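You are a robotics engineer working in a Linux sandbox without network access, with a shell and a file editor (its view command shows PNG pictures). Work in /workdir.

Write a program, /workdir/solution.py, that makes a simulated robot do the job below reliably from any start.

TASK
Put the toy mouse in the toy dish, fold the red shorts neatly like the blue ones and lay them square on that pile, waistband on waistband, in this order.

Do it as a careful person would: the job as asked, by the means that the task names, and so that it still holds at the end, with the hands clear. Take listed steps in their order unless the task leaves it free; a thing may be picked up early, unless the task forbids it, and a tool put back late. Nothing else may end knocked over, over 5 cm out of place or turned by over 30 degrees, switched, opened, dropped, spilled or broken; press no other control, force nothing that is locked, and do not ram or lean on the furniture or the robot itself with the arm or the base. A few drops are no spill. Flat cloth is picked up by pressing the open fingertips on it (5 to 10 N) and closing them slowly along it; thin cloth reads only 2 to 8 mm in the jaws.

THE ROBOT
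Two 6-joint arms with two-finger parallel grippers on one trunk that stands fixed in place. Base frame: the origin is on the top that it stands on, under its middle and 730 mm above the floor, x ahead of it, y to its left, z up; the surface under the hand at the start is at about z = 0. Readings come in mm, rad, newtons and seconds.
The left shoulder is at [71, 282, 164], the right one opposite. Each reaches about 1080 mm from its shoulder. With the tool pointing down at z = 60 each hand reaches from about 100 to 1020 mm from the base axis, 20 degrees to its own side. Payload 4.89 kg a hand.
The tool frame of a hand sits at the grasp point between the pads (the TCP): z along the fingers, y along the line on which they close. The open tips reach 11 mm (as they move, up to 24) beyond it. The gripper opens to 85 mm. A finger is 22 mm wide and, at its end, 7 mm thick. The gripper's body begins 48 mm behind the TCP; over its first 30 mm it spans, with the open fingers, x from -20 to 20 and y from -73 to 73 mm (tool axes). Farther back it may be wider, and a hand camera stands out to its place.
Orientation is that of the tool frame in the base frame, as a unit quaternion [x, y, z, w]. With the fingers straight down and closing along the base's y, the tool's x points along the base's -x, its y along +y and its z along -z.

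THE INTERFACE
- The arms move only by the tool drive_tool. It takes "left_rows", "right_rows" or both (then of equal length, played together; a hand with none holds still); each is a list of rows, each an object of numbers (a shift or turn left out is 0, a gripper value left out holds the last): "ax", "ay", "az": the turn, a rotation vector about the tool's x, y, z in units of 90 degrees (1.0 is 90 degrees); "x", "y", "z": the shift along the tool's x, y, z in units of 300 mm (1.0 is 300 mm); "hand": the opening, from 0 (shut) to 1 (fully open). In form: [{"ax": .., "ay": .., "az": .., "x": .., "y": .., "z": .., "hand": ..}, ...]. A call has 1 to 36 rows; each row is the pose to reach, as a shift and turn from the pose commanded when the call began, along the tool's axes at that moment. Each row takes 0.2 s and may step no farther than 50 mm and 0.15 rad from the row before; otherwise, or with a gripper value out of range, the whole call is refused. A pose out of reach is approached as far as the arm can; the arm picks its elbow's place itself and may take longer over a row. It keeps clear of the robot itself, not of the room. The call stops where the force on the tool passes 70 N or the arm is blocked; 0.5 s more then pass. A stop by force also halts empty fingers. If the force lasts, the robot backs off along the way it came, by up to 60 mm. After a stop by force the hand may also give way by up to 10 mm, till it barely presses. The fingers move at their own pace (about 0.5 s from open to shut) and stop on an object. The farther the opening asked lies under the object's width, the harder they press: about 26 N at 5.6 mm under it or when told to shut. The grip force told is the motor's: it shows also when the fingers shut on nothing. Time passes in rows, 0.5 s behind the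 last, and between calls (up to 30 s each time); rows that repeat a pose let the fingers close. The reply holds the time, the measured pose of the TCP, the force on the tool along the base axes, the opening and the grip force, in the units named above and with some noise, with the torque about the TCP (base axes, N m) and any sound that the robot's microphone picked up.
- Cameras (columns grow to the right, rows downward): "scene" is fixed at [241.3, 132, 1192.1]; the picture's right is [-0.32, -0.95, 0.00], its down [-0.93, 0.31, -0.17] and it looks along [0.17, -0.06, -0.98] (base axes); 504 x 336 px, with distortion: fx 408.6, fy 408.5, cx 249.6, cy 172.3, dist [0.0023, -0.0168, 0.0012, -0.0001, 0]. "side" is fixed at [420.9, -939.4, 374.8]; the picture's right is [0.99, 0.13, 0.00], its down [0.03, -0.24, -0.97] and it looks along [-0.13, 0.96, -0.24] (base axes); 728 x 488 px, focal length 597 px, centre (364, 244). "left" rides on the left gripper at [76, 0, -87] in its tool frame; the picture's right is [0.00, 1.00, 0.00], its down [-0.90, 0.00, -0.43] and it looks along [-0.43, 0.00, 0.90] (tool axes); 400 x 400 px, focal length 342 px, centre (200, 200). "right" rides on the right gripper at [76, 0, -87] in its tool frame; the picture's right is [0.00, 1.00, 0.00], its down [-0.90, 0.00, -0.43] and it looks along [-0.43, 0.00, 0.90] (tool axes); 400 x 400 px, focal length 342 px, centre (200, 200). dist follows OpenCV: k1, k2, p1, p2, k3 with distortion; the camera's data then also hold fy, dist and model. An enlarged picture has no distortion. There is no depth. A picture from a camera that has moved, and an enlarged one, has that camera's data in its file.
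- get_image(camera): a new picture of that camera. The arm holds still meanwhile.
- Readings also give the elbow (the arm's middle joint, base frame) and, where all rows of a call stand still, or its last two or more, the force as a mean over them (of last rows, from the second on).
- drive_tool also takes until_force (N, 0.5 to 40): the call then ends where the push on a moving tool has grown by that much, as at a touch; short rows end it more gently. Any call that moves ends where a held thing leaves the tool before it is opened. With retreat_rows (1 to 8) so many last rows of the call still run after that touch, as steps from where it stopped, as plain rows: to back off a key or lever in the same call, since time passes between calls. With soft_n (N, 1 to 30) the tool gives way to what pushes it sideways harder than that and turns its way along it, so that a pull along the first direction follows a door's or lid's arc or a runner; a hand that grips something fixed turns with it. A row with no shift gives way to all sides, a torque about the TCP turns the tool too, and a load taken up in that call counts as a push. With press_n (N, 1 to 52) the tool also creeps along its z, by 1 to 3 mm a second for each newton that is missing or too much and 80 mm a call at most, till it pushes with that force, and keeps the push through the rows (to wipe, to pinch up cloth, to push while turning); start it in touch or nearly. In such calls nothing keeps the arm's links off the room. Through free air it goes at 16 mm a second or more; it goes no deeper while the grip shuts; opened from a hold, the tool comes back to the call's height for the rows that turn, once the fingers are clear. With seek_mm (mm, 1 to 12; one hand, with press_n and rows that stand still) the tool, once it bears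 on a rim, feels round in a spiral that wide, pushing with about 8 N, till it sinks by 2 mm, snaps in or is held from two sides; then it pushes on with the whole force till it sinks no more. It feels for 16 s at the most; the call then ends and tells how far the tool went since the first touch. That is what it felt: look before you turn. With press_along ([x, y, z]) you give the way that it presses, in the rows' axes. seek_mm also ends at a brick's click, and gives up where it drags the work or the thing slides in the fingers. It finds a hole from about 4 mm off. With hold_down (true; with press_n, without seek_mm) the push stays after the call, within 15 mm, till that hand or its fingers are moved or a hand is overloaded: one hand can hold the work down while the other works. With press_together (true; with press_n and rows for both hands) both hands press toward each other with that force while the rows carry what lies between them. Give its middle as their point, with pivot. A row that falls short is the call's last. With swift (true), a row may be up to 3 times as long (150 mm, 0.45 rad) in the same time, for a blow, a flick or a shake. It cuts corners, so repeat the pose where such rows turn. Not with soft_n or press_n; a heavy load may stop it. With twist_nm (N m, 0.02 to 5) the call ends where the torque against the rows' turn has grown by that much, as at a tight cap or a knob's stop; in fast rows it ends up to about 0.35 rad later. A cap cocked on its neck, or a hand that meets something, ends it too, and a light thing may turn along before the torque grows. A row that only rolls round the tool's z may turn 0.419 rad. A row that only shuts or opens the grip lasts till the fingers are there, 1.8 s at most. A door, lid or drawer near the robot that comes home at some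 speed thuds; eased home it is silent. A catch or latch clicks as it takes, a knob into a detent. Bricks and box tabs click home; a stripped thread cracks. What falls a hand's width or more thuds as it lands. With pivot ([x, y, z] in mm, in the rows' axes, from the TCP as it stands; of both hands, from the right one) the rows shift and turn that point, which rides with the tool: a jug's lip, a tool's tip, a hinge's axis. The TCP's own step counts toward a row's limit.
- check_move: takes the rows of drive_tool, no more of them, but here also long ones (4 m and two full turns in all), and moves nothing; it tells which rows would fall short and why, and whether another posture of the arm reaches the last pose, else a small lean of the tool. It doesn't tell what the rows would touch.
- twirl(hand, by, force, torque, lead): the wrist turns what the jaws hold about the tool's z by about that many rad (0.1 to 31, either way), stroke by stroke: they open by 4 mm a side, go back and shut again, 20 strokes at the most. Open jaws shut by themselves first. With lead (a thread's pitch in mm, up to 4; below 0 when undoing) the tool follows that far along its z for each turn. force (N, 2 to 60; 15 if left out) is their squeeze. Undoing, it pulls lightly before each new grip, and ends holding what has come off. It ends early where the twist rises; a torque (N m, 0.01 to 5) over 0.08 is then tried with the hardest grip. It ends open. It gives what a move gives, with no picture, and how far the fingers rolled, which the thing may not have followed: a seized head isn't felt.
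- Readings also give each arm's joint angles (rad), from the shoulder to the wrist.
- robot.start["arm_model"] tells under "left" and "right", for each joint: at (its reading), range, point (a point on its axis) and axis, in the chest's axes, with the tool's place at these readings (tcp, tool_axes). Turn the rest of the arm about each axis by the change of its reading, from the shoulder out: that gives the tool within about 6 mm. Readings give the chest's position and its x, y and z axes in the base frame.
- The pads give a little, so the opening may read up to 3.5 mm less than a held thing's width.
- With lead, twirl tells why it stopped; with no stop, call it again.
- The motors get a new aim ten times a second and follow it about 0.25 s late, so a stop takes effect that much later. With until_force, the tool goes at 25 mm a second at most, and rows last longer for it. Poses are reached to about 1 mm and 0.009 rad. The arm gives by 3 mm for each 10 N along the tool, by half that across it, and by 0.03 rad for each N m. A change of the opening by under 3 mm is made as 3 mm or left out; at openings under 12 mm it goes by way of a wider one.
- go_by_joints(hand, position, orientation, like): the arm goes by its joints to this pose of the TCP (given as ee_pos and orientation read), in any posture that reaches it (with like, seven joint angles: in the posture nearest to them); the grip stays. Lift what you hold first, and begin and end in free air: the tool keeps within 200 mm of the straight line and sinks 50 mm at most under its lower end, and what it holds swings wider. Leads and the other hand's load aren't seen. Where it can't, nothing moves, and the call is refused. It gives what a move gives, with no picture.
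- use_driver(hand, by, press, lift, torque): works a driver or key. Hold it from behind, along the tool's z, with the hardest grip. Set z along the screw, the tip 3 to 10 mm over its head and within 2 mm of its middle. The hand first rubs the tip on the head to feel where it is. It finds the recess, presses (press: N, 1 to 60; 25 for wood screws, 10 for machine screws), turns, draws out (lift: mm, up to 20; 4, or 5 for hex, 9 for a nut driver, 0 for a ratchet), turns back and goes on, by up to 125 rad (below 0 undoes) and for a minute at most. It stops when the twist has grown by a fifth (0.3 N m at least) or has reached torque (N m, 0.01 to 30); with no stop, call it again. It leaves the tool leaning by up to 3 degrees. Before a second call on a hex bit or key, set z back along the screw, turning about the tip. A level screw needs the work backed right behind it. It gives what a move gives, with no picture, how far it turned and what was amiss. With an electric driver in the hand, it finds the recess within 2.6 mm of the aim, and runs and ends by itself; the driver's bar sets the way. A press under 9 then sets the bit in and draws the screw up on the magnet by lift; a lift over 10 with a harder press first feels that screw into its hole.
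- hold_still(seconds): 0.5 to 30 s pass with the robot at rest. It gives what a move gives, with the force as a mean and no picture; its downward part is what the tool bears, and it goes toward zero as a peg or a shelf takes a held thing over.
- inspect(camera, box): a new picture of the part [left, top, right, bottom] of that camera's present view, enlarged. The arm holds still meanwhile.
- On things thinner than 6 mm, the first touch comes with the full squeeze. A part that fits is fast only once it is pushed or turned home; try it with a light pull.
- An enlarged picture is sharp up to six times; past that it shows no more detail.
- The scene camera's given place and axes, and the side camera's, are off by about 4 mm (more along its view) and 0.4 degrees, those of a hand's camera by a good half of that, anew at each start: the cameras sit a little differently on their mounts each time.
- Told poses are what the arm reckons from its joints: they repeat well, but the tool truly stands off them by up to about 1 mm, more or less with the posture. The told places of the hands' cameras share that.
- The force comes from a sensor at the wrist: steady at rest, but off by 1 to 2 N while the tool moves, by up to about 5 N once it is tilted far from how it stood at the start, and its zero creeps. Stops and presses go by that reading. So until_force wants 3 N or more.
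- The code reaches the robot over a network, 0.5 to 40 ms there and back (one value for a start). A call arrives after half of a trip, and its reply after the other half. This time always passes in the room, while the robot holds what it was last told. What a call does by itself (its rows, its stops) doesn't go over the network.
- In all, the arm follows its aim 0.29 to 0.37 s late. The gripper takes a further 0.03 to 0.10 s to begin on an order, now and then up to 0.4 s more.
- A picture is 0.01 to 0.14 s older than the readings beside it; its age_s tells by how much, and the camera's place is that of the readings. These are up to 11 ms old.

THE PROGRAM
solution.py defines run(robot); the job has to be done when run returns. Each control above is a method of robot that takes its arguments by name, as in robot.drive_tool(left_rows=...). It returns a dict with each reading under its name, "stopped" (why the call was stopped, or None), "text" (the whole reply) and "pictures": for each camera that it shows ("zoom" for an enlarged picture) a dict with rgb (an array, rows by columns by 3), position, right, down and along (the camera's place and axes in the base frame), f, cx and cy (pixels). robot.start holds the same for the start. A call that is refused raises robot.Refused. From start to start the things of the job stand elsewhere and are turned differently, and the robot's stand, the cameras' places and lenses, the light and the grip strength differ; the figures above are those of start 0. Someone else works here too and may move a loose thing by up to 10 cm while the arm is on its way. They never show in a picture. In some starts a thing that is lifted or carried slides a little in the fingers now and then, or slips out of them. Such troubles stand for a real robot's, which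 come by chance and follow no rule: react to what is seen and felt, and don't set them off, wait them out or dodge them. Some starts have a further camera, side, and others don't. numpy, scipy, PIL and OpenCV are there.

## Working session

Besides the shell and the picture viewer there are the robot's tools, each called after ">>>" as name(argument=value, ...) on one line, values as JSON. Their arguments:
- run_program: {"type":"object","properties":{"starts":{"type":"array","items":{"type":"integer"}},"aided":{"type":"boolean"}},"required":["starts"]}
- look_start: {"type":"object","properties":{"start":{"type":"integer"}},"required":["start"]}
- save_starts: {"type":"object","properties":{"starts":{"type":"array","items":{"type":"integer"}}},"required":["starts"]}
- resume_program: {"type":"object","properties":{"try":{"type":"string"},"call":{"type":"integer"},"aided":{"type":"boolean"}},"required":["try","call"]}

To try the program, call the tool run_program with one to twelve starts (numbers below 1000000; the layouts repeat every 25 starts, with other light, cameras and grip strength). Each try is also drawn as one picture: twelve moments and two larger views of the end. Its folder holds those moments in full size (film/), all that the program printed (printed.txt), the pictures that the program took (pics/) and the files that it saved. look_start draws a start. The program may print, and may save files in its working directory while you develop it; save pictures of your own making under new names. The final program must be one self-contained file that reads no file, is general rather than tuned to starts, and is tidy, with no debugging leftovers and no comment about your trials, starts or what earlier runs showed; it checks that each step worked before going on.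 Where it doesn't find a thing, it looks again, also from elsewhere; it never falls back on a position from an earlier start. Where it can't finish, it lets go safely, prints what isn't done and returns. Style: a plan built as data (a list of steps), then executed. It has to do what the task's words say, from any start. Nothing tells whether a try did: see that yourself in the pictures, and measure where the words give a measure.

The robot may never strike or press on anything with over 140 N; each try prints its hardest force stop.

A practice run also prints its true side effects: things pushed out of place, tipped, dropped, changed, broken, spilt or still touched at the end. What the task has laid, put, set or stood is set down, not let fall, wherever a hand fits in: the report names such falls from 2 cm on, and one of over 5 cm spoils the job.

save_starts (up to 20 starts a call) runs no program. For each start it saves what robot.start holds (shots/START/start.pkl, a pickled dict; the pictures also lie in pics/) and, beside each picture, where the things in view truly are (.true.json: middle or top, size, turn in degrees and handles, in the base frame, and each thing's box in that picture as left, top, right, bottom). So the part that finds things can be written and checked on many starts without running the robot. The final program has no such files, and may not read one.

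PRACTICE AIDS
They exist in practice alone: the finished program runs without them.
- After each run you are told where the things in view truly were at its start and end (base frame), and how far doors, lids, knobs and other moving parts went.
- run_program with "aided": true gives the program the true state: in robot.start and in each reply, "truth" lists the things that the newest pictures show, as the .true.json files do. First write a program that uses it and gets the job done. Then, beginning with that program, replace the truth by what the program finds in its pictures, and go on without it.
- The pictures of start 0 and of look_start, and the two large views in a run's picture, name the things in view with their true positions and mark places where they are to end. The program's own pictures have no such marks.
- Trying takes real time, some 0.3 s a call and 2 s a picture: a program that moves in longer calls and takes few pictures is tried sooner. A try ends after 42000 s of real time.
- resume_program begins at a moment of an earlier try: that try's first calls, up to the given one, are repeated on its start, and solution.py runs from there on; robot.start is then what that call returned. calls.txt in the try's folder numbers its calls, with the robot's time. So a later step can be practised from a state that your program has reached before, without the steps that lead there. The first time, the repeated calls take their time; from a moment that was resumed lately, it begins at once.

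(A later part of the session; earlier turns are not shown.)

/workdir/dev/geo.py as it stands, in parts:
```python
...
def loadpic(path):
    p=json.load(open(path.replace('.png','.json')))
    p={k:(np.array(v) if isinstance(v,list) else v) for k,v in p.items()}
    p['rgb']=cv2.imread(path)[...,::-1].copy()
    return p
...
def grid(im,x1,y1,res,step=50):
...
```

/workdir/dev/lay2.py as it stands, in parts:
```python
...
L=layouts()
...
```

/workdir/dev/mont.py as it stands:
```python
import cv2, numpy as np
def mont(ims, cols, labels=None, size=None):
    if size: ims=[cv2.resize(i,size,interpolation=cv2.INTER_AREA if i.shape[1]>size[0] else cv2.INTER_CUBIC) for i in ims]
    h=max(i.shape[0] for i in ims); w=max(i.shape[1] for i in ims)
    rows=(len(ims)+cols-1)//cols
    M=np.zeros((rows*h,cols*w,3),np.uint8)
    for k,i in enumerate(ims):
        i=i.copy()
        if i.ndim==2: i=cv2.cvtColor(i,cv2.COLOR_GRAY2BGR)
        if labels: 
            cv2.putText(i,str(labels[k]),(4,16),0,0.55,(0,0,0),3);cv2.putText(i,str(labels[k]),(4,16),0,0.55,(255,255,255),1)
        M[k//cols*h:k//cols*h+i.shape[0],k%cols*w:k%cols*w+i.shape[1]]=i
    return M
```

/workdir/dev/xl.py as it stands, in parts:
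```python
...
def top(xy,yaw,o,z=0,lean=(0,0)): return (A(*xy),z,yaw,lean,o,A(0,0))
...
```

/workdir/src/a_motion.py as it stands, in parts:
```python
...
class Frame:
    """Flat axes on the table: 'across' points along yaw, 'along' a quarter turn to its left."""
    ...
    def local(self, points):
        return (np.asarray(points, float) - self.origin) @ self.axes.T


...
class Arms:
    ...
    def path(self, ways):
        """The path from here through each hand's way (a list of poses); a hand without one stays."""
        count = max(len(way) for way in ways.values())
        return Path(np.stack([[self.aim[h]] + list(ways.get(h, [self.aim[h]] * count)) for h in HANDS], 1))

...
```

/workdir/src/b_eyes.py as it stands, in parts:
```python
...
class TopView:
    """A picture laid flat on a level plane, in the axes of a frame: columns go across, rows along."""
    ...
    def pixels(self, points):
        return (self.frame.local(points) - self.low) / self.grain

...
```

View /workdir/start0/pics/000_scene.png

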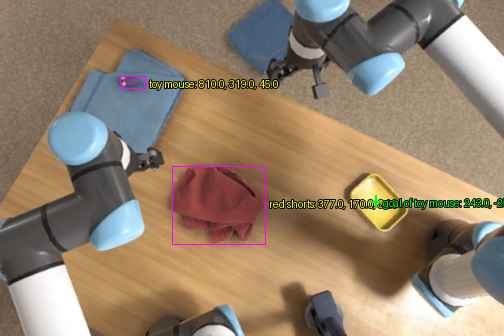

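```bash
cd /workdir; ls runs/021_start4 runs/019_start4 runs/008_start4; cat shots/4/pics/000_scene.true.json | head -150 | tr -d '\n ' ; echo; cat dev/geo.py dev/lay.py; python3 dev/lay2.py
```

```text
runs/008_start4:
calls.txt
film
film.png
pics
printed.txt
solution.py

runs/019_start4:
calls.txt
film
film.png
pics
printed.txt
solution.py

runs/021_start4:
calls.txt
film
film.png
pics
printed.txt
solution.py
{"time_s":0.0,"things":[{"name":"toymouse","centre":[399.0,373.0,45.0],"size":[66.0,30.0,26.0],"yaw":126.0,"tilt":0,"foot_top_z":[32.0,58.0],"box":[120,103,146,116]},{"name":"toydish","top":[469.0,-388.0,4.0],"size":[142.0,102.0],"yaw":86.0},{"name":"redshorts","centre":[326.0,-19.0,34.0],"corners":[[311.0,135.0,2.0],[208.0,71.0,3.0],[309.0,-136.0,1.0],[438.0,-58.0,34.0]],"top_z":115.0,"own_corners":[[372.0,-13.0,1.0],[321.0,106.0,1.0],[223.0,70.0,5.0],[247.0,-77.0,2.0]],"lies_open":0.18,"neck":[281.0,46.0,1.0],"box":[193,161,290,242]},{"name":"foldedblueshorts","centre":[358.0,372.0,24.0],"size":[317.0,278.0,16.0],"yaw":2.0,"tilt":0,"foot_top_z":[16.0,32.0],"box":[53,73,190,194]},{"name":"foldedblueshorts","centre":[372.0,354.0,8.0],"size":[317.0,278.0,16.0],"yaw":0.0,"tilt":0,"foot_top_z":[-3.0,18.0],"box":[95,74,194,195]},{"name":"toydish","centre":[469.0,-388.0,15.0],"size":[150.0,110.0,30.0],"yaw":86.0,"tilt":0,"foot_top_z":[0.0,30.0],"box":[365,186,432,245]}]}
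import numpy as np, cv2, json
def loadpic(path):
    p=json.load(open(path.replace('.png','.json')))
    p={k:(np.array(v) if isinstance(v,list) else v) for k,v in p.items()}
    p['rgb']=cv2.imread(path)[...,::-1].copy()
    return p
def project(p,P):
    d=np.asarray(P,float)-p['position']
    z=d@p['along']; x=d@p['right']/z; y=d@p['down']/z
    if p.get('dist') is not None:
        k1,k2,p1,p2,k3=p['dist']; r=x*x+y*y; g=1+k1*r+k2*r*r+k3*r**3
        x,y=x*g+2*p1*x*y+p2*(r+2*x*x), y*g+p1*(r+2*y*y)+2*p2*x*y
    return np.stack([p['cx']+p['f']*x,p['cy']+p.get('fy',p['f'])*y],-1)
def top(p,x0,x1,y0,y1,res,z=0):
    # rows: x decreasing, cols: y decreasing
    X,Y=np.meshgrid(np.arange(x1,x0,-res),np.arange(y1,y0,-res),indexing='ij')
    uv=project(p,np.stack([X,Y,np.full_like(X,z,dtype=float)],-1)).astype(np.float32)-0.5
    return cv2.remap(p['rgb'],uv[...,0],uv[...,1],cv2.INTER_CUBIC)[...,::-1].copy()
def grid(im,x1,y1,res,step=50):
    im=im.copy(); H,W=im.shape[:2]
    for x in range(int(x1//step*step),int(x1-H*res),-step):
        r=int((x1-x)/res); cv2.putText(im,str(x),(2,r+4),0,0.4,(255,255,255),1)
        for y in range(int(y1//step*step),int(y1-W*res),-step):
            c=int((y1-y)/res); cv2.drawMarker(im,(c,r),(255,255,255),0,5)
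    for y in range(int(y1//step*step),int(y1-W*res),-step):
        cv2.putText(im,str(y),(int((y1-y)/res)-12,H-4),0,0.4,(255,255,255),1)
    return im
import json,glob,numpy as np
def layouts():
    L={}
    for s in range(25):
        T=[t for f in sorted(glob.glob(f'/workdir/shots/{s}/pics/*.true.json')) for t in json.load(open(f))['things']]
        m=[t for t in T if t['name']=='toy mouse'][0]; d=[t for t in T if t['name']=='toy dish' and 'top' in t][0]
        r=[t for t in T if t['name']=='red shorts'][0]
        yaw=m['yaw']-124.; a=np.radians(yaw); rr=np.array([np.cos(a),np.sin(a)]); w=np.array([-rr[1],rr[0]])
        c=np.array(m['centre'][:2])-41*rr+0.4*w
        b=[t for t in T if t['name'].startswith('folded') and t['centre'][2]>20]
        if b: c=np.array(b[0]['centre'][:2]); yaw=b[0]['yaw']
        L[s]=dict(c=c,yaw=yaw,r=rr,w=w,dish=np.array(d['top'][:2]),dyaw=d['yaw'],heap=np.array(r['centre'][:2]),own=np.array(r['own_corners']))
    return L
if __name__=='__main__':
    BL,BR=np.array([60,420]),np.array([60,-420])
    for s,l in layouts().items():
        o=l['c']-158*l['r']-139*l['w']; P=lambda r,w:o+r*l['r']+w*l['w']
        f=lambda p:(int((p-o)@l['r']),int((p-o)@l['w']))
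        print(s,int(l['yaw']),'R->Fc,Fs,Ws',*[int(np.linalg.norm(P(*q)-BR)) for q in [(0,0),(285,0),(186,275)]],'| L->Fc,N,Ho',*[int(np.linalg.norm(P(*q)-BL)) for q in [(0,0),(0,275),(300,205)]],'| in pile frame: BL',f(BL),'BR',f(BR),'pole',f(np.zeros(2)),'dish',f(l['dish']),'heap',f(l['heap']))
0 heap turn -26 res 0.6 corner [-119, -276] flap [-102, -184] dish [162, -667] 65
1 heap turn -42 res 0.7 corner [-120, -230] flap [-78, -147] dish [207, -646] 42
2 heap turn -21 res 0.7 corner [-68, -261] flap [-59, -169] dish [131, -605] 101
3 heap turn -25 res 0.4 corner [2, -301] flap [17, -209] dish [389, -611] 100
4 heap turn 0 res 0.0 corner [31, -305] flap [7, -215] dish [242, -624] 84
5 heap turn -18 res 0.6 corner [-13, -255] flap [-10, -162] dish [153, -626] 68
6 heap turn -13 res 0.8 corner [-49, -282] flap [-53, -189] dish [337, -582] 103
7 heap turn -30 res 1.0 corner [-131, -234] flap [-107, -143] dish [138, -543] 115
8 heap turn -38 res 0.4 corner [-170, -209] flap [-133, -123] dish [183, -573] 114
9 heap turn -32 res 0.6 corner [-66, -239] flap [-39, -149] dish [201, -700] 97
10 heap turn -9 res 0.7 corner [-32, -294] flap [-42, -201] dish [391, -659] 91
11 heap turn -12 res 0.6 corner [-17, -307] flap [-22, -214] dish [280, -673] 94
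12 heap turn -17 res 0.6 corner [57, -272] flap [59, -179] dish [257, -635] 97
13 heap turn 3 res 0.4 corner [11, -354] flap [-17, -265] dish [263, -617] 68
14 heap turn 3 res 0.7 corner [53, -327] flap [21, -240] dish [434, -536] 73
15 heap turn -14 res 0.6 corner [-2, -305] flap [-4, -212] dish [307, -580] 64
16 heap turn -20 res 0.9 corner [-85, -261] flap [-78, -168] dish [255, -566] 48
17 heap turn -12 res 0.7 corner [15, -300] flap [8, -207] dish [232, -716] 91
18 heap turn -34 res 0.7 corner [-91, -207] flap [-63, -118] dish [169, -654] 65
19 heap turn -16 res 0.7 corner [-135, -263] flap [-134, -170] dish [81, -712] 47
20 heap turn -20 res 0.7 corner [30, -284] flap [38, -192] dish [345, -559] 73
21 heap turn -16 res 0.6 corner [-49, -292] flap [-48, -198] dish [167, -650] 116
22 heap turn -3 res 0.9 corner [-61, -312] flap [-82, -221] dish [196, -681] 75
23 heap turn -28 res 0.7 corner [-222, -193] flap [-202, -102] dish [122, -599] 57
24 heap turn -7 res 0.6 corner [-152, -294] flap [-166, -202] dish [221, -694] 61
```

View /workdir/v/a.png

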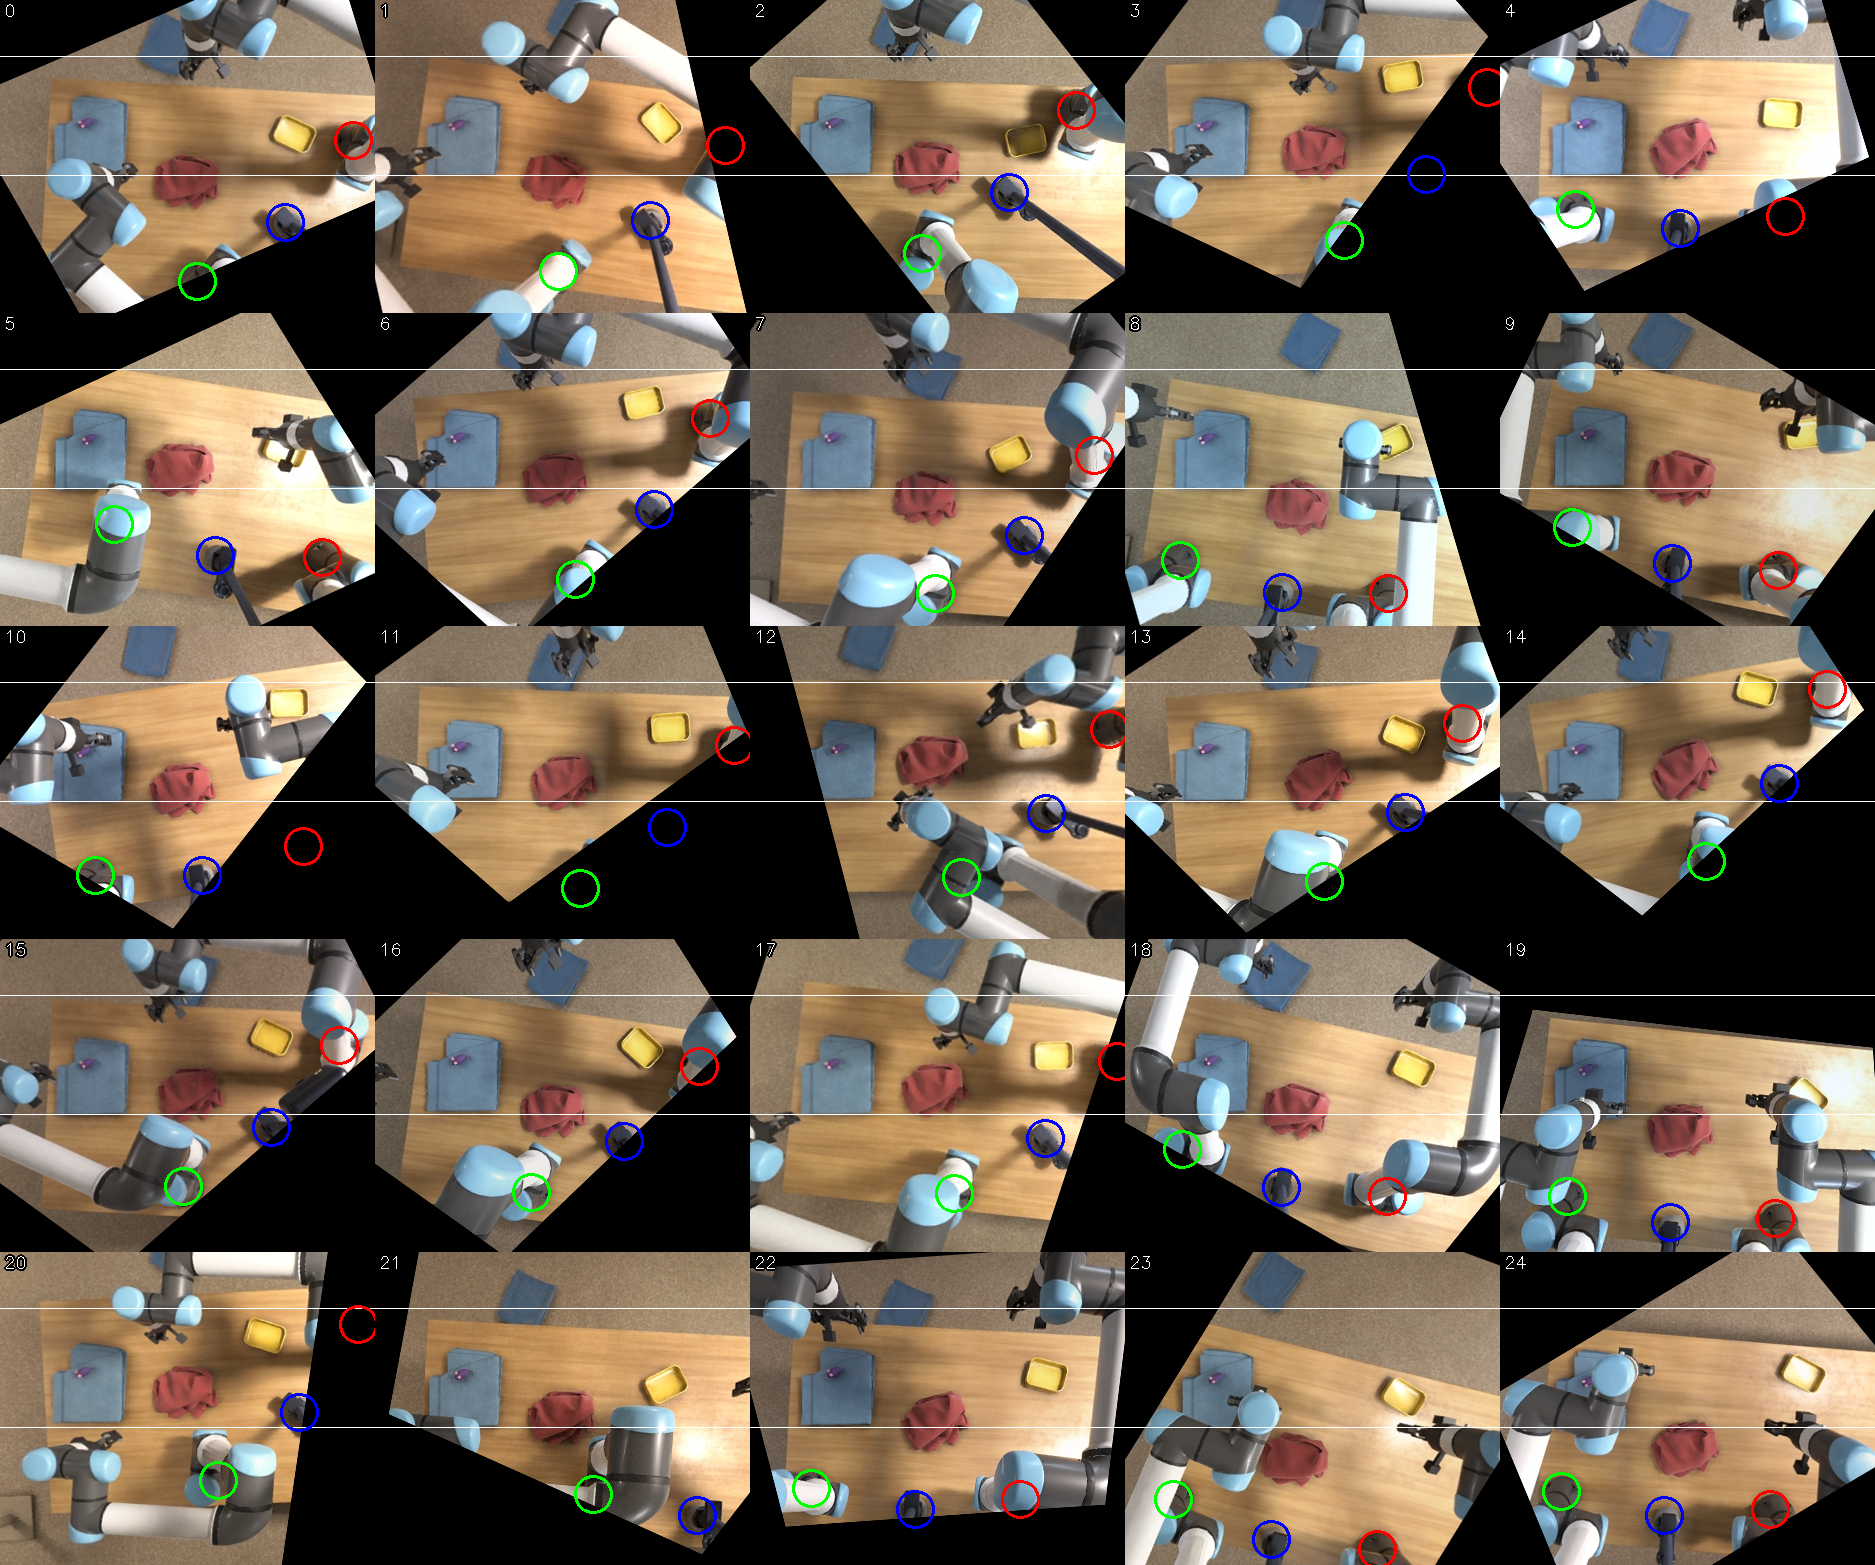

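```bash
cd /workdir; for r in 008 019 020 021; do echo "== $r"; sed -n '/^def run/,$p' runs/${r}_start4/solution.py; cat runs/${r}_start4/printed.txt | cut -c1-260; done; for r in 006 007; do echo "== $r"; sed -n '/^def run/,$p' runs/${r}_start4/solution.py; done
```

```text
== 008
def run(robot):
    b=Bot(robot)
    def both(x,z,y=-90,w=143): return (A(x,y+w,z),down(0)),(A(x,y-w,z),down(0))
    def go(*pts,**kw):
        l,r=zip(*[both(*p) for p in pts]); b.move(left=list(l),right=list(r),**kw)
    go((150,560)); b.say('near'); b.red()
    go((190,480),(560,110),(630,45)); b.say('laid'); b.red()
    b.pic('side')
    b.take(robot.drive_tool(left_rows=[{'hand':.4}],right_rows=[{'hand':.4}]))
    b.move(left=[(A(650,53,120),None),(A(500,500,350),None)],right=[(A(650,-233,120),None),(A(450,-650,350),None)]); b.say('away')
    b.zoom('scene',box([400,-70],300)); b.red(); print(b.truth('red shorts'))
    b.pic('side')
near t=56.3(8) | l [149.5  53.2 559.1] F[ 0.2 -2.8 -1.5] o11.2 g21.8 | r [ 148.4 -233.6  560.2] F[-0.1  2.5 -0.8] o2.8 g21.4
   red: centre=[134, -91, 314] top_z=548 own_corners=[[114, -300, 84], [138, 31, 57], [168, 107, 514], [135, -241, 534]] neck=[98, -56, 504] lies_open=0.15
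laid t=60.5(39) | l [632.4  51.9  48.4] F[-1.  -5.3 -0.5] o11.2 g21.9 | r [ 627.8 -237.5   45.6] F[-0.8  4.9  0.3] o2.8 g21.8
   red: centre=[420, -88, 9] top_z=44 own_corners=[[183, -298, 11], [232, 83, 1], [614, 102, 5], [614, -244, 22]] neck=[626, -66, 43] lies_open=0.72
away t=66.8(67) | l [501.2 500.3 351.3] F[-0.3 -0.4  0.2] o34.0 g0.0 | r [ 451.1 -647.7  352. ] F[-0.1  0.2  0.3] o33.6 g0.1
   red: centre=[420, -88, 8] top_z=38 own_corners=[[183, -298, 11], [232, 83, 1], [616, 102, 6], [633, -242, 22]] neck=[640, -71, 8] lies_open=0.73
[{'name': 'red shorts', 'centre': [420.0, -88.0, 8.0], 'corners': [[224.0, 116.0, 13.0], [179.0, -303.0, 23.0], [640.0, -257.0, 16.0], [629.0, 91.0, 3.0]], 'top_z': 38.0, 'own_corners': [[183.0, -298.0, 11.0], [232.0, 83.0, 1.0], [616.0, 102.0, 6.0], [633.0, -
== 019
def run(robot):
    a=Arms(robot); F=P4
    a.move(step=80,left=[pose((240,-40),250,90)],right=[pose((620,-100),250,90)])
    pinch(a,dict(left=top((217,-58),90,85),right=top((620,-70),90,40)))
    def both(c,ang,z,half=217,dz=0):
        u=heading(ang); return pose(c-u*half,z+dz,ang+90),pose(c+u*half,z,ang+90)
    def go(*pts,**k):
        l,r=zip(*[both(*p) for p in pts]); a.move(left=l,right=r,**k)
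    go((A(418,-64),-1.7,150,201),(A(420,-40),-1.7,370,208),(A(420,-30),-1.7,380,217)); say(a,'up'); red(a)
    H=F(67,157); N=F(24,-270); c=(H+N)/2; ang=bearing(N-H); u=heading(ang+90)
    go((A(470,60),ang/2,390),(c+310*u,ang,380)); say(a,'turned'); red(a); pic(a,'side')
    go((c+280*u,ang,300,217,10),(c+60*u,ang,95,215,20),(c,ang,40,213,30)); say(a,'laid'); red(a)
    a.grip(dict(left=30)); a.move(left=[free(up(a.aim['left'],90))]); say(a,'left off'); pic(a,'side')
    a.grip(dict(right=30)); away(a)
    zoom(a,'scene',F(150,0),300); red(a); pic(a,'side')
pressed t=73.1(43) | l [215.8 -57.   13.3  89.9  -0.1  -0.1] F[-1.   1.3  5.7] o85.3 g0.3 | r [622.6 -72.1  25.5  89.9   0.1  -0.2] F[-2.1 -0.9  6.8] o40.0 g0.6
closing t=76.9(132) | l [216.2 -57.8  26.7  89.9   0.    0. ] F[ 0.1 -0.5  7.6] o15.5 g1.6 | r [622.6 -72.1  27.4  89.9   0.2  -0.1] F[-0.6 -0.2  7.2] o16.8 g1.5
closed t=84.2(282) | l [216.  -57.   49.3  89.9   0.    0. ] F[-0.1 -0.3 -0.4] o4.8 g2.7 | r [622.1 -71.1  49.4  89.9   0.2  -0.1] F[-0.6  0.2 -0.2] o5.2 g13.2
up t=87.0(329) | l [203.7 -22.7 377.9  88.4   0.2   0.1] F[ 3.  -0.2 -1.4] o4.8 g2.1 | r [635.4 -36.2 377.8  88.3  -0.1  -0.1] F[-4.2  0.1 -1.1] o5.2 g13.8
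   red: own [[-28, -267, 106], [-29, -236, 117], [429, -240, 188], [426, -298, 185]] neck [438, -280, 371] corners [[429, -236, 197], [-29, -227, 159], [-27, -286, 124], [427, -299, 194]] top 376.0 open 0.14
turned t=90.9(386) | l [577.3 368.3 376.9  -3.8  -0.1  -0.2] F[-0.6 -3.7 -2.1] o4.8 g2.1 | r [546.7 -62.6 377.2  -3.8   0.3   0.2] F[ 0.2  3.  -1.1] o4.8 g22.3
   red: own [[392, 142, 103], [421, 140, 119], [367, -313, 185], [311, -307, 183]] neck [329, -317, 371] corners [[367, 144, 133], [310, -307, 193], [370, -313, 194], [427, 139, 132]] top 375.0 open 0.14
laid t=94.8(461) | l [266.5 385.3  68.   -3.9  -2.1   0.2] F[ 1.  -1.1  0.1] o4.8 g3.3 | r [237.4 -38.8  38.   -3.8  -0.1   0.1] F[0.7 0.5 0.7] o4.8 g22.3
   red: own [[323, 154, 36], [302, 155, 47], [188, -292, 30], [176, -295, 1]] neck [21, -282, 32] corners [[72, 174, 40], [20, -291, 18], [193, -299, 7], [323, 154, 36]] top 65.0 open 0.48
left off t=97.7(524) | l [265.3 386.4 157.6  -3.8  -3.5   0.7] F[-0.2 -0.1 -0.5] o30.0 g0.2 | r [237.4 -38.8  38.   -3.8  -0.1   0.1] F[0.6 0.2 0.6] o4.8 g21.4
   red: own [[323, 154, 36], [302, 155, 47], [189, -292, 30], [176, -295, 1]] neck [3, -282, 25] corners [[54, 169, 54], [3, -282, 25], [193, -299, 7], [323, 154, 36]] top 55.0 open 0.49
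== 020
def run(robot):
    a=Arms(robot); F=P4; v=variant(robot); print('variant',v)
    PATH=[(0.1,110),(0.36,200),(0.56,160),(0.72,100),(0.9,95),(1,85)]
    def way(p0,r1,w1,turn):
        r0,w0=F.inv(p0)[:2]
        return [pose(F(r0+(r1-r0)*s,w0+(w1-w0)*s),z,p0[3]+turn*min(1,s/0.72)) for s,z in PATH]
    if v==0:
        g=edge(F(190,-274),162,36)
        a.move(step=80,left=[a.yaw_near('left',pose(g[0],200,g[2]))])
        pinch(a,dict(left=g)); red(a)
        W=way(a.aim['left'],178,262,-140)
        W=way(a.aim['left'],178,262,-140)
        p,m,w,c=settle_leans(a.keys(left=W)); print('worst',w)
        if w>15: W=way(a.aim['left'],178,262,-100)
        a.move(left=W[:2],step=35); pic(a,'side'); a.move(left=W[2:4],step=35); pic(a,'side'); a.move(left=W[4:],step=35); say(a,'over')
        a.grip(dict(left=30))
    else:
        gl=edge(F(3,-264),22,36); gr=edge(F(190,-274),162,36)
        a.move(step=80,left=[a.yaw_near('left',pose(F(0,-200),200,22))],right=[a.yaw_near('right',pose(F(230,-300),200,162))])
        pinch(a,dict(left=gl,right=gr)); red(a)
        L=way(a.aim['left'],20,262,140); R=way(a.aim['right'],180,262,-140)
        a.move(left=L[:2],right=R[:2],step=35); say(a,'mid'); pic(a,'side'); a.move(left=L[2:4],right=R[2:4],step=35); say(a,'limit'); pic(a,'side')
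        a.grip(dict(right=30)); a.move(right=[free(a.aim['right']+A(40,-60,90,0,0,0))])
        a.move(left=L[4:],step=35); say(a,'over')
        a.grip(dict(left=30))
    away(a)
    zoom(a,'scene',F(150,100),220); red(a); pic(a,'side')
variant 1
pressed t=107.7(222) | l [223.8 -31.8  26.8  22.1  11.4   4.5] F[-1.5 -0.6  6.2] o50.4 g0.8 | r [396.4 -41.   25.8 162.2 -10.6   3.1] F[ 0.4 -2.7  8. ] o50.8 g1.7
closing t=109.9(243) | l [232.3 -28.8  27.1  22.1  11.9   4.9] F[-2.5 -0.9  7.4] o13.6 g2.0 | r [386.8 -37.5  26.9 162.1 -11.4   3.5] F[-0.8  0.3  8.3] o15.3 g2.4
closed t=111.3(258) | l [234.  -27.2  49.3  22.1  11.5   4.6] F[ 3.6 -0.3 -0.4] o6.0 g9.2 | r [385.1 -38.   48.6 161.9 -11.5   3.4] F[-4.   1.  -0.3] o6.0 g17.3
   red: own [[322, 154, 37], [302, 154, 47], [167, -289, 59], [164, -286, 22]] neck [24, -274, 52] corners [[53, 168, 54], [28, -285, 43], [163, -303, 29], [322, 154, 37]] top 59.0 open 0.47
mid t=114.3(289) | l [231.  159.7 196.9  92.    6.5   2.2] F[ 9.8 -1.  -0.5] o5.2 g21.9 | r [378.4 155.2 195.4  92.6  -6.9   1.6] F[-10.2   0.3  -0.5] o6.0 g16.7
Traceback (most recent call last):
  File "solution.py", line 357, in run
    a.move(left=L[:2],right=R[:2],step=35); say(a,'mid'); pic(a,'side'); a.move(left=L[2:4],right=R[2:4],step=35); say(a,'limit'); pic(a,'side')
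                                                                         ~~~~~~^^^^^^^^^^^^^^^^^^^^^^^^^^^^^^^^^^
  File "solution.py", line 262, in move
    return self.follow(poses, openings, step)
           ~~~~~~~~~~~^^^^^^^^^^^^^^^^^^^^^^^
  File "solution.py", line 256, in follow
    return self.play(rows, openings, **options) if rows else None
           ~~~~~~~~~^^^^^^^^^^^^^^^^^^^^^^^^^^^
  File "solution.py", line 236, in play
    raise Trouble("the move ended short: " + str(reply["stopped"] or reply["text"][:200]))
<run_path>.Trouble: the move ended short: time_s: 117.4
left_ee_pos: [224.0, 345.1, 97.5]
left_orientation: [-0.574, 0.8, 0.153, 0.084]
left_ft_force: [10.2, -1.3, -1.7]
left_moment: [-0.17, -0.4, -0.43]
left_opening: 5.6
left_grasp_force: 21
== 021
def run(robot):
    a=Arms(robot); F=P4; say(a,'start'); pic(a,'side')
    a.move(right=[a.aim['right']+A(-6,0,0,0,0,0)])
    a.grip(dict(right=30)); a.move(right=[free(a.aim['right']+A(30,-40,90,0,0,0))]); say(a,'right off'); red(a); pic(a,'side')
    y=a.aim['left'][3]
    a.move(left=[pose(F(20,210),95,y),pose(F(20,262),85,y)],step=35); say(a,'over'); red(a); pic(a,'side')
    a.grip(dict(left=30))
    away(a)
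    zoom(a,'scene',F(150,100),220); red(a); pic(a,'side')
start t=117.4(117) | l [224.2 345.2  97.3 161.3  -2.4  20. ] F[10.2 -1.3 -1.7] o5.6 g21.6 | r [372.8 347.1  94.4  22.6 -17.4   5.4] F[-11.4   1.2   1. ] o6.4 g17.5
right off t=121.3(159) | l [221.7 345.4  96.9 161.7  -3.1  20. ] F[-0.8  0.1 -1. ] o4.8 g21.4 | r [399.9 306.  185.8  22.2 -13.4   4.6] F[-0.4  0.2 -0.6] o30.0 g0.2
   red: own [[322, 154, 37], [302, 154, 47], [175, 188, 34], [162, 168, 54]] neck [28, 127, 106] corners [[322, 154, 37], [29, 153, 96], [20, -39, 14], [295, -52, 21]] top 106.0 open 0.28
over t=123.2(178) | l [210.7 490.5  85.9 161.9 -21.1  20.5] F[-0.8  0.6 -1.8] o4.8 g21.4 | r [399.7 306.2 185.5  22.2 -13.5   4.4] F[-0.4  0.2 -0.8] o30.0 g0.1
   red: own [[323, 154, 36], [305, 155, 47], [152, 330, 1], [145, 319, 27]] neck [23, 274, 92] corners [[157, 329, 21], [24, 307, 78], [28, 31, 44], [322, 31, 49]] top 93.0 open 0.32
   red: own [[323, 154, 36], [305, 154, 47], [156, 331, 1], [149, 319, 23]] neck [-19, 313, 23] corners [[162, 329, 17], [-19, 313, 23], [29, 31, 44], [322, 31, 47]] top 66.0 open 0.33
== 006
def run(robot):
    global robot_; robot_=robot
    b=Bot(robot)
    b.move(left=[(A(400,0,300),down(90)),(A(300,250,300),down(90))],right=[(A(300,-500,300),down(90)),(A(300,-400,300),down(90))])
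    b.zoom('scene',box([235,0],110))
    pinch(b,'left',A(228,62),0)
    b.move(left=[(A(228,140,70),None)])
    pinch(b,'right',A(255,-68),0)
    b.move(left=[(A(300,120,300),down(0)),(A(350,150,580),down(0))],right=[(A(300,-120,300),down(0)),(A(350,-150,580),down(0))]); b.say('up')
    b.zoom('side',box([350,0],300,0,620)); b.red()
    for w in (180,195,205):
        b.move(left=[(A(350,w,580),down(0))],right=[(A(350,-w,580),down(0))]); b.say('w')
    b.zoom('side',box([350,0],300,0,620)); b.red()
== 007
def run(robot):
    b=Bot(robot)
    b.move(left=[(A(400,0,300),down(90)),(A(300,250,300),down(90))],right=[(A(300,-500,300),down(90)),(A(300,-400,300),down(90))]); b.say('away')
    pinch(b,'left',A(219,12),0,pics=True)
    b.move(left=[(A(190,40,50),None),(A(190,170,60),None)]); b.red()
    b.zoom('scene',box([280,30],200))
    w=b.truth('red shorts')[0]['own_corners'][3]
    pinch(b,'right',A(w[0]+6,w[1]+6),0)
    b.move(left=[(A(250,120,300),down(0)),(A(350,140,580),down(0))],right=[(A(250,-120,300),down(0)),(A(350,-140,580),down(0))]); b.say('up')
    b.zoom('side',box([350,0],300,0,620)); b.red()
    b.move(left=[(A(350,200,580),down(0))],right=[(A(350,-200,580),down(0))],until_force=4); b.say('w')
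    b.zoom('side',box([350,0],300,0,620)); b.red()
```

```bash
cd /workdir; grep -n "def pinch" -A16 dev/lib.py; cat > /tmp/h.py <<'E'
import sys,pickle,glob;sys.path.insert(0,'/workdir/dev')
from mont import *
exec(open('/workdir/src/a_motion.py').read()+open('/workdir/src/b_eyes.py').read())
from lay2 import L
ims=[]
for s in (5,7,8,9,12,18,19,21):
    d=pickle.load(open(f'/workdir/runs/023_start{s}/data.pkl','rb'))
    p=d['heap']; p=p[0] if isinstance(p,tuple) else p
    l=L[s]; F=Frame(l['H']((290,-20)),l['hang'])
    v=TopView(p,F,170,5,0.75); im=(v.rgb[...,::-1]*255).astype(np.uint8).copy()
    for q in ((247,-77),(219,12),(281,46),(223,70)):
        cv2.circle(im,tuple(v.pixels(l['H'](q)).astype(int).tolist()),3,(0,255,0),1)
    ims.append(im[::-1].copy()); print(s,F.local(p['position'][:2]).round(),p['position'][2])
cv2.imwrite('/workdir/v/a.png',mont(ims,4))
E
python3 /tmp/h.py; ls runs/008_start4/pics runs/007_start4/pics
```

```text
87:def pinch(b,h,p,yaw,o=40,f=7,n=6,z=0,R=None,pics=False):
88-    R=down(yaw) if R is None else R
89-    b.move(**{h:[(A(p[0],p[1],z+90),R,o),(A(p[0],p[1],z+27),R,o)]})
90-    r=b.take(b.r.drive_tool(**{h+'_rows':[{'hand':o/85}]*3},press_n=f)); b.say('pressed',[h])
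91-    if pics: b.pic(h)
92-    r=b.take(b.r.drive_tool(**{h+'_rows':[{'hand':o/85*(1-i/n)} for i in range(1,n+1)]},press_n=f)); b.say('closed',[h])
93-    if pics: b.pic(h)
94:def pinch2(b,spec,f=7,z=0):
95-    "spec: hand -> (xy, R, opening)"
96-    b.move(**{h:[(A(p[0],p[1],z+90),R,o),(A(p[0],p[1],z+24),R,o)] for h,(p,R,o) in spec.items()})
97-    r=b.take(b.r.drive_tool(**{h+'_rows':[{'hand':o/85}]*2 for h,(p,R,o) in spec.items()},press_n=f)); b.say('pressed',spec)
98-    n=int(np.ceil((max(o for p,R,o in spec.values())-14)/9))
99-    r=b.take(b.r.drive_tool(**{h+'_rows':[{'hand':(o+(14-o)*i/n)/85} for i in range(1,n+1)]+[{'hand':0}] for h,(p,R,o) in spec.items()},press_n=f)); b.say('closed',spec)
100-def release(b,hs,o=30):
101-    b.take(b.r.drive_tool(**{h+'_rows':[{'hand':o/85}] for h in hs}))
102-def tip(o):
103-    return np.interp(o,[0,20,40,60,75,85],[24,23.6,22,18.7,14.7,11])
104:def pinch2(b,spec,f=7,z=0,rate=7):
105-    "spec: hand -> (xy, R, opening)"
106-    b.move(**{h:[(A(p[0],p[1],z+80),R,o),(A(p[0],p[1],z+tip(o)+4),R,o)] for h,(p,R,o) in spec.items()})
107-    r=b.take(b.r.drive_tool(**{h+'_rows':[{'hand':o/85}]*2 for h,(p,R,o) in spec.items()},press_n=f)); b.say('pressed',spec)
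108-    n=int(np.ceil((max(o for p,R,o in spec.values())-14)/rate))
109-    rows={}
110-    for h,(p,R,o) in spec.items():
111-        os_=[o+(14-o)*i/n for i in range(1,n+1)]+[0,0,0]
112-        rows[h+'_rows']=[{'hand':float(q/85),'z':float(-(tip(q)-tip(o))/300),'x':0.4/300*(-1)**i} for i,q in enumerate(os_)]
113-    r=b.take(b.r.drive_tool(**rows,press_n=f)); b.say('closed',spec)
114:def pinch2(b,spec,f=7,z=0,rate=7):
115-    "spec: hand -> (xy, R, opening)"
116-    b.move(**{h:[(A(p[0],p[1],z+80),R,o),(A(p[0],p[1],z+tip(o)+4),R,o)] for h,(p,R,o) in spec.items()})
117-    r=b.take(b.r.drive_tool(**{h+'_rows':[{'hand':o/85}]*2 for h,(p,R,o) in spec.items()},press_n=f)); b.say('pressed',spec)
118-    n=int(np.ceil((max(o for p,R,o in spec.values())-16)/rate))
119-    rows={}
120-    for h,(p,R,o) in spec.items():
121-        os_=[o+(16-o)*i/n for i in range(1,n+1)]
122-        rows[h+'_rows']=[{'hand':float(q/85),'z':float(-(tip(q)-tip(o))/300),'x':0.4/300*(-1)**i} for i,q in enumerate(os_)]
123-    r=b.take(b.r.drive_tool(**rows,press_n=f)); b.say('closing',spec)
124-    r=b.take(b.r.drive_tool(**{h+'_rows':[{'hand':0,'z':-0.001},{'hand':0,'z':-0.002},{'hand':0,'z':-0.003}] for h in spec})); b.say('closed',spec)
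125-def edgepinch(b,spec,f=6,rate=7,z=0,tilt=12,share=0.5):
126-    "spec: hand -> (edge point xy, inward heading deg, bite mm, flip). Outer finger on the table, inner on the cloth"
127-    plan={}
128-    for h,(p,a,bite,flip) in spec.items():
129-        d=A(np.cos(np.radians(a)),np.sin(np.radians(a)),0); o=bite+14
130-        R=down(a+180*flip,tilt,a); p=A(p[0],p[1],z)
5 [36.  1.] 481.6
7 [36.  3.] 481.2
8 [36.  0.] 480.3
9 [37.  1.] 480.7
12 [35.  2.] 480.5
18 [36.  1.] 480.5
19 [36.  1.] 480.5
21 [37.  3.] 480.9
runs/007_start4/pics:
019_left.json
019_left.png
022_left.json
022_left.png
024_scene.json
024_scene.png
025_zoom.json
025_zoom.png
031_side.json
031_side.png
032_zoom.json
032_zoom.png
034_zoom.json
034_zoom.png

runs/008_start4/pics:
039_side.json
039_side.png
043_scene.json
043_scene.png
044_zoom.json
044_zoom.png
045_side.json
045_side.png
```

View /workdir/v/a.png

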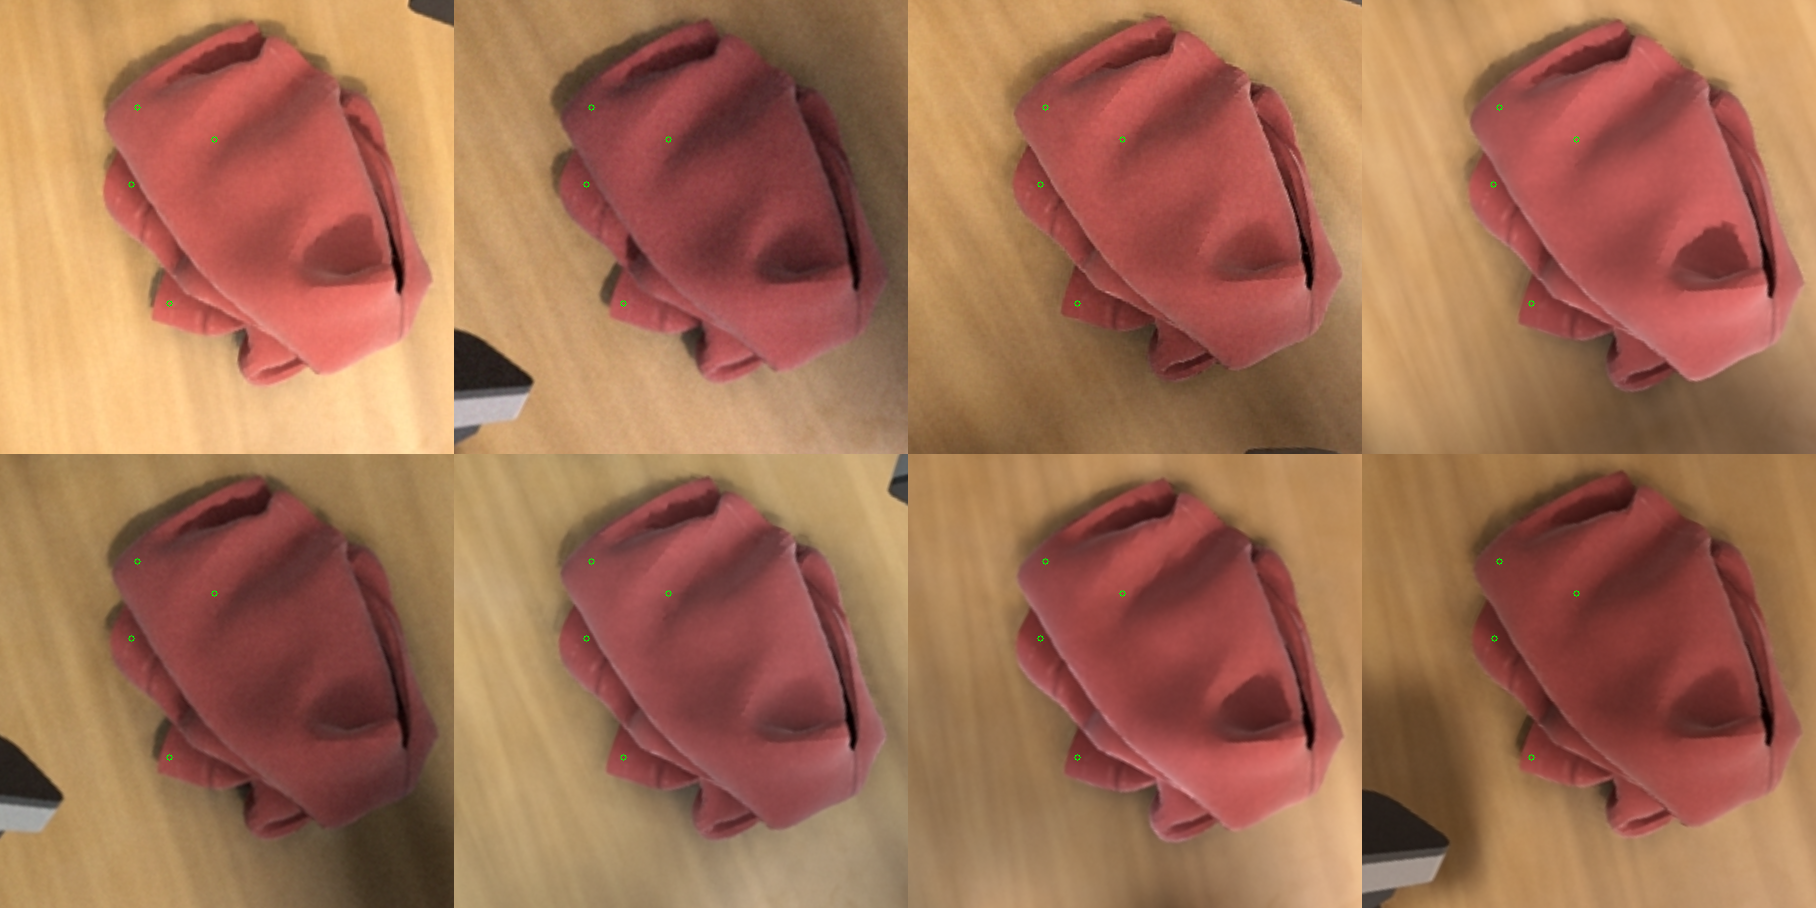

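```bash
cd /workdir; python3 - <<'E'
import sys;sys.path.insert(0,'dev')
from mont import *;from geo import *
a=grid(top(loadpic('runs/008_start4/pics/044_zoom.png'),120,700,-380,200,1.0,z=5),700,200,1.0)
b=cv2.resize(cv2.imread('runs/007_start4/pics/034_zoom.png'),(580,580))
c=grid(top(loadpic('runs/007_start4/pics/025_zoom.png'),80,480,-170,230,400/580,z=5),480,230,400/580)
cv2.imwrite('v/a.png',mont([a,b,c],3))
E
```

```text
(no output)
```

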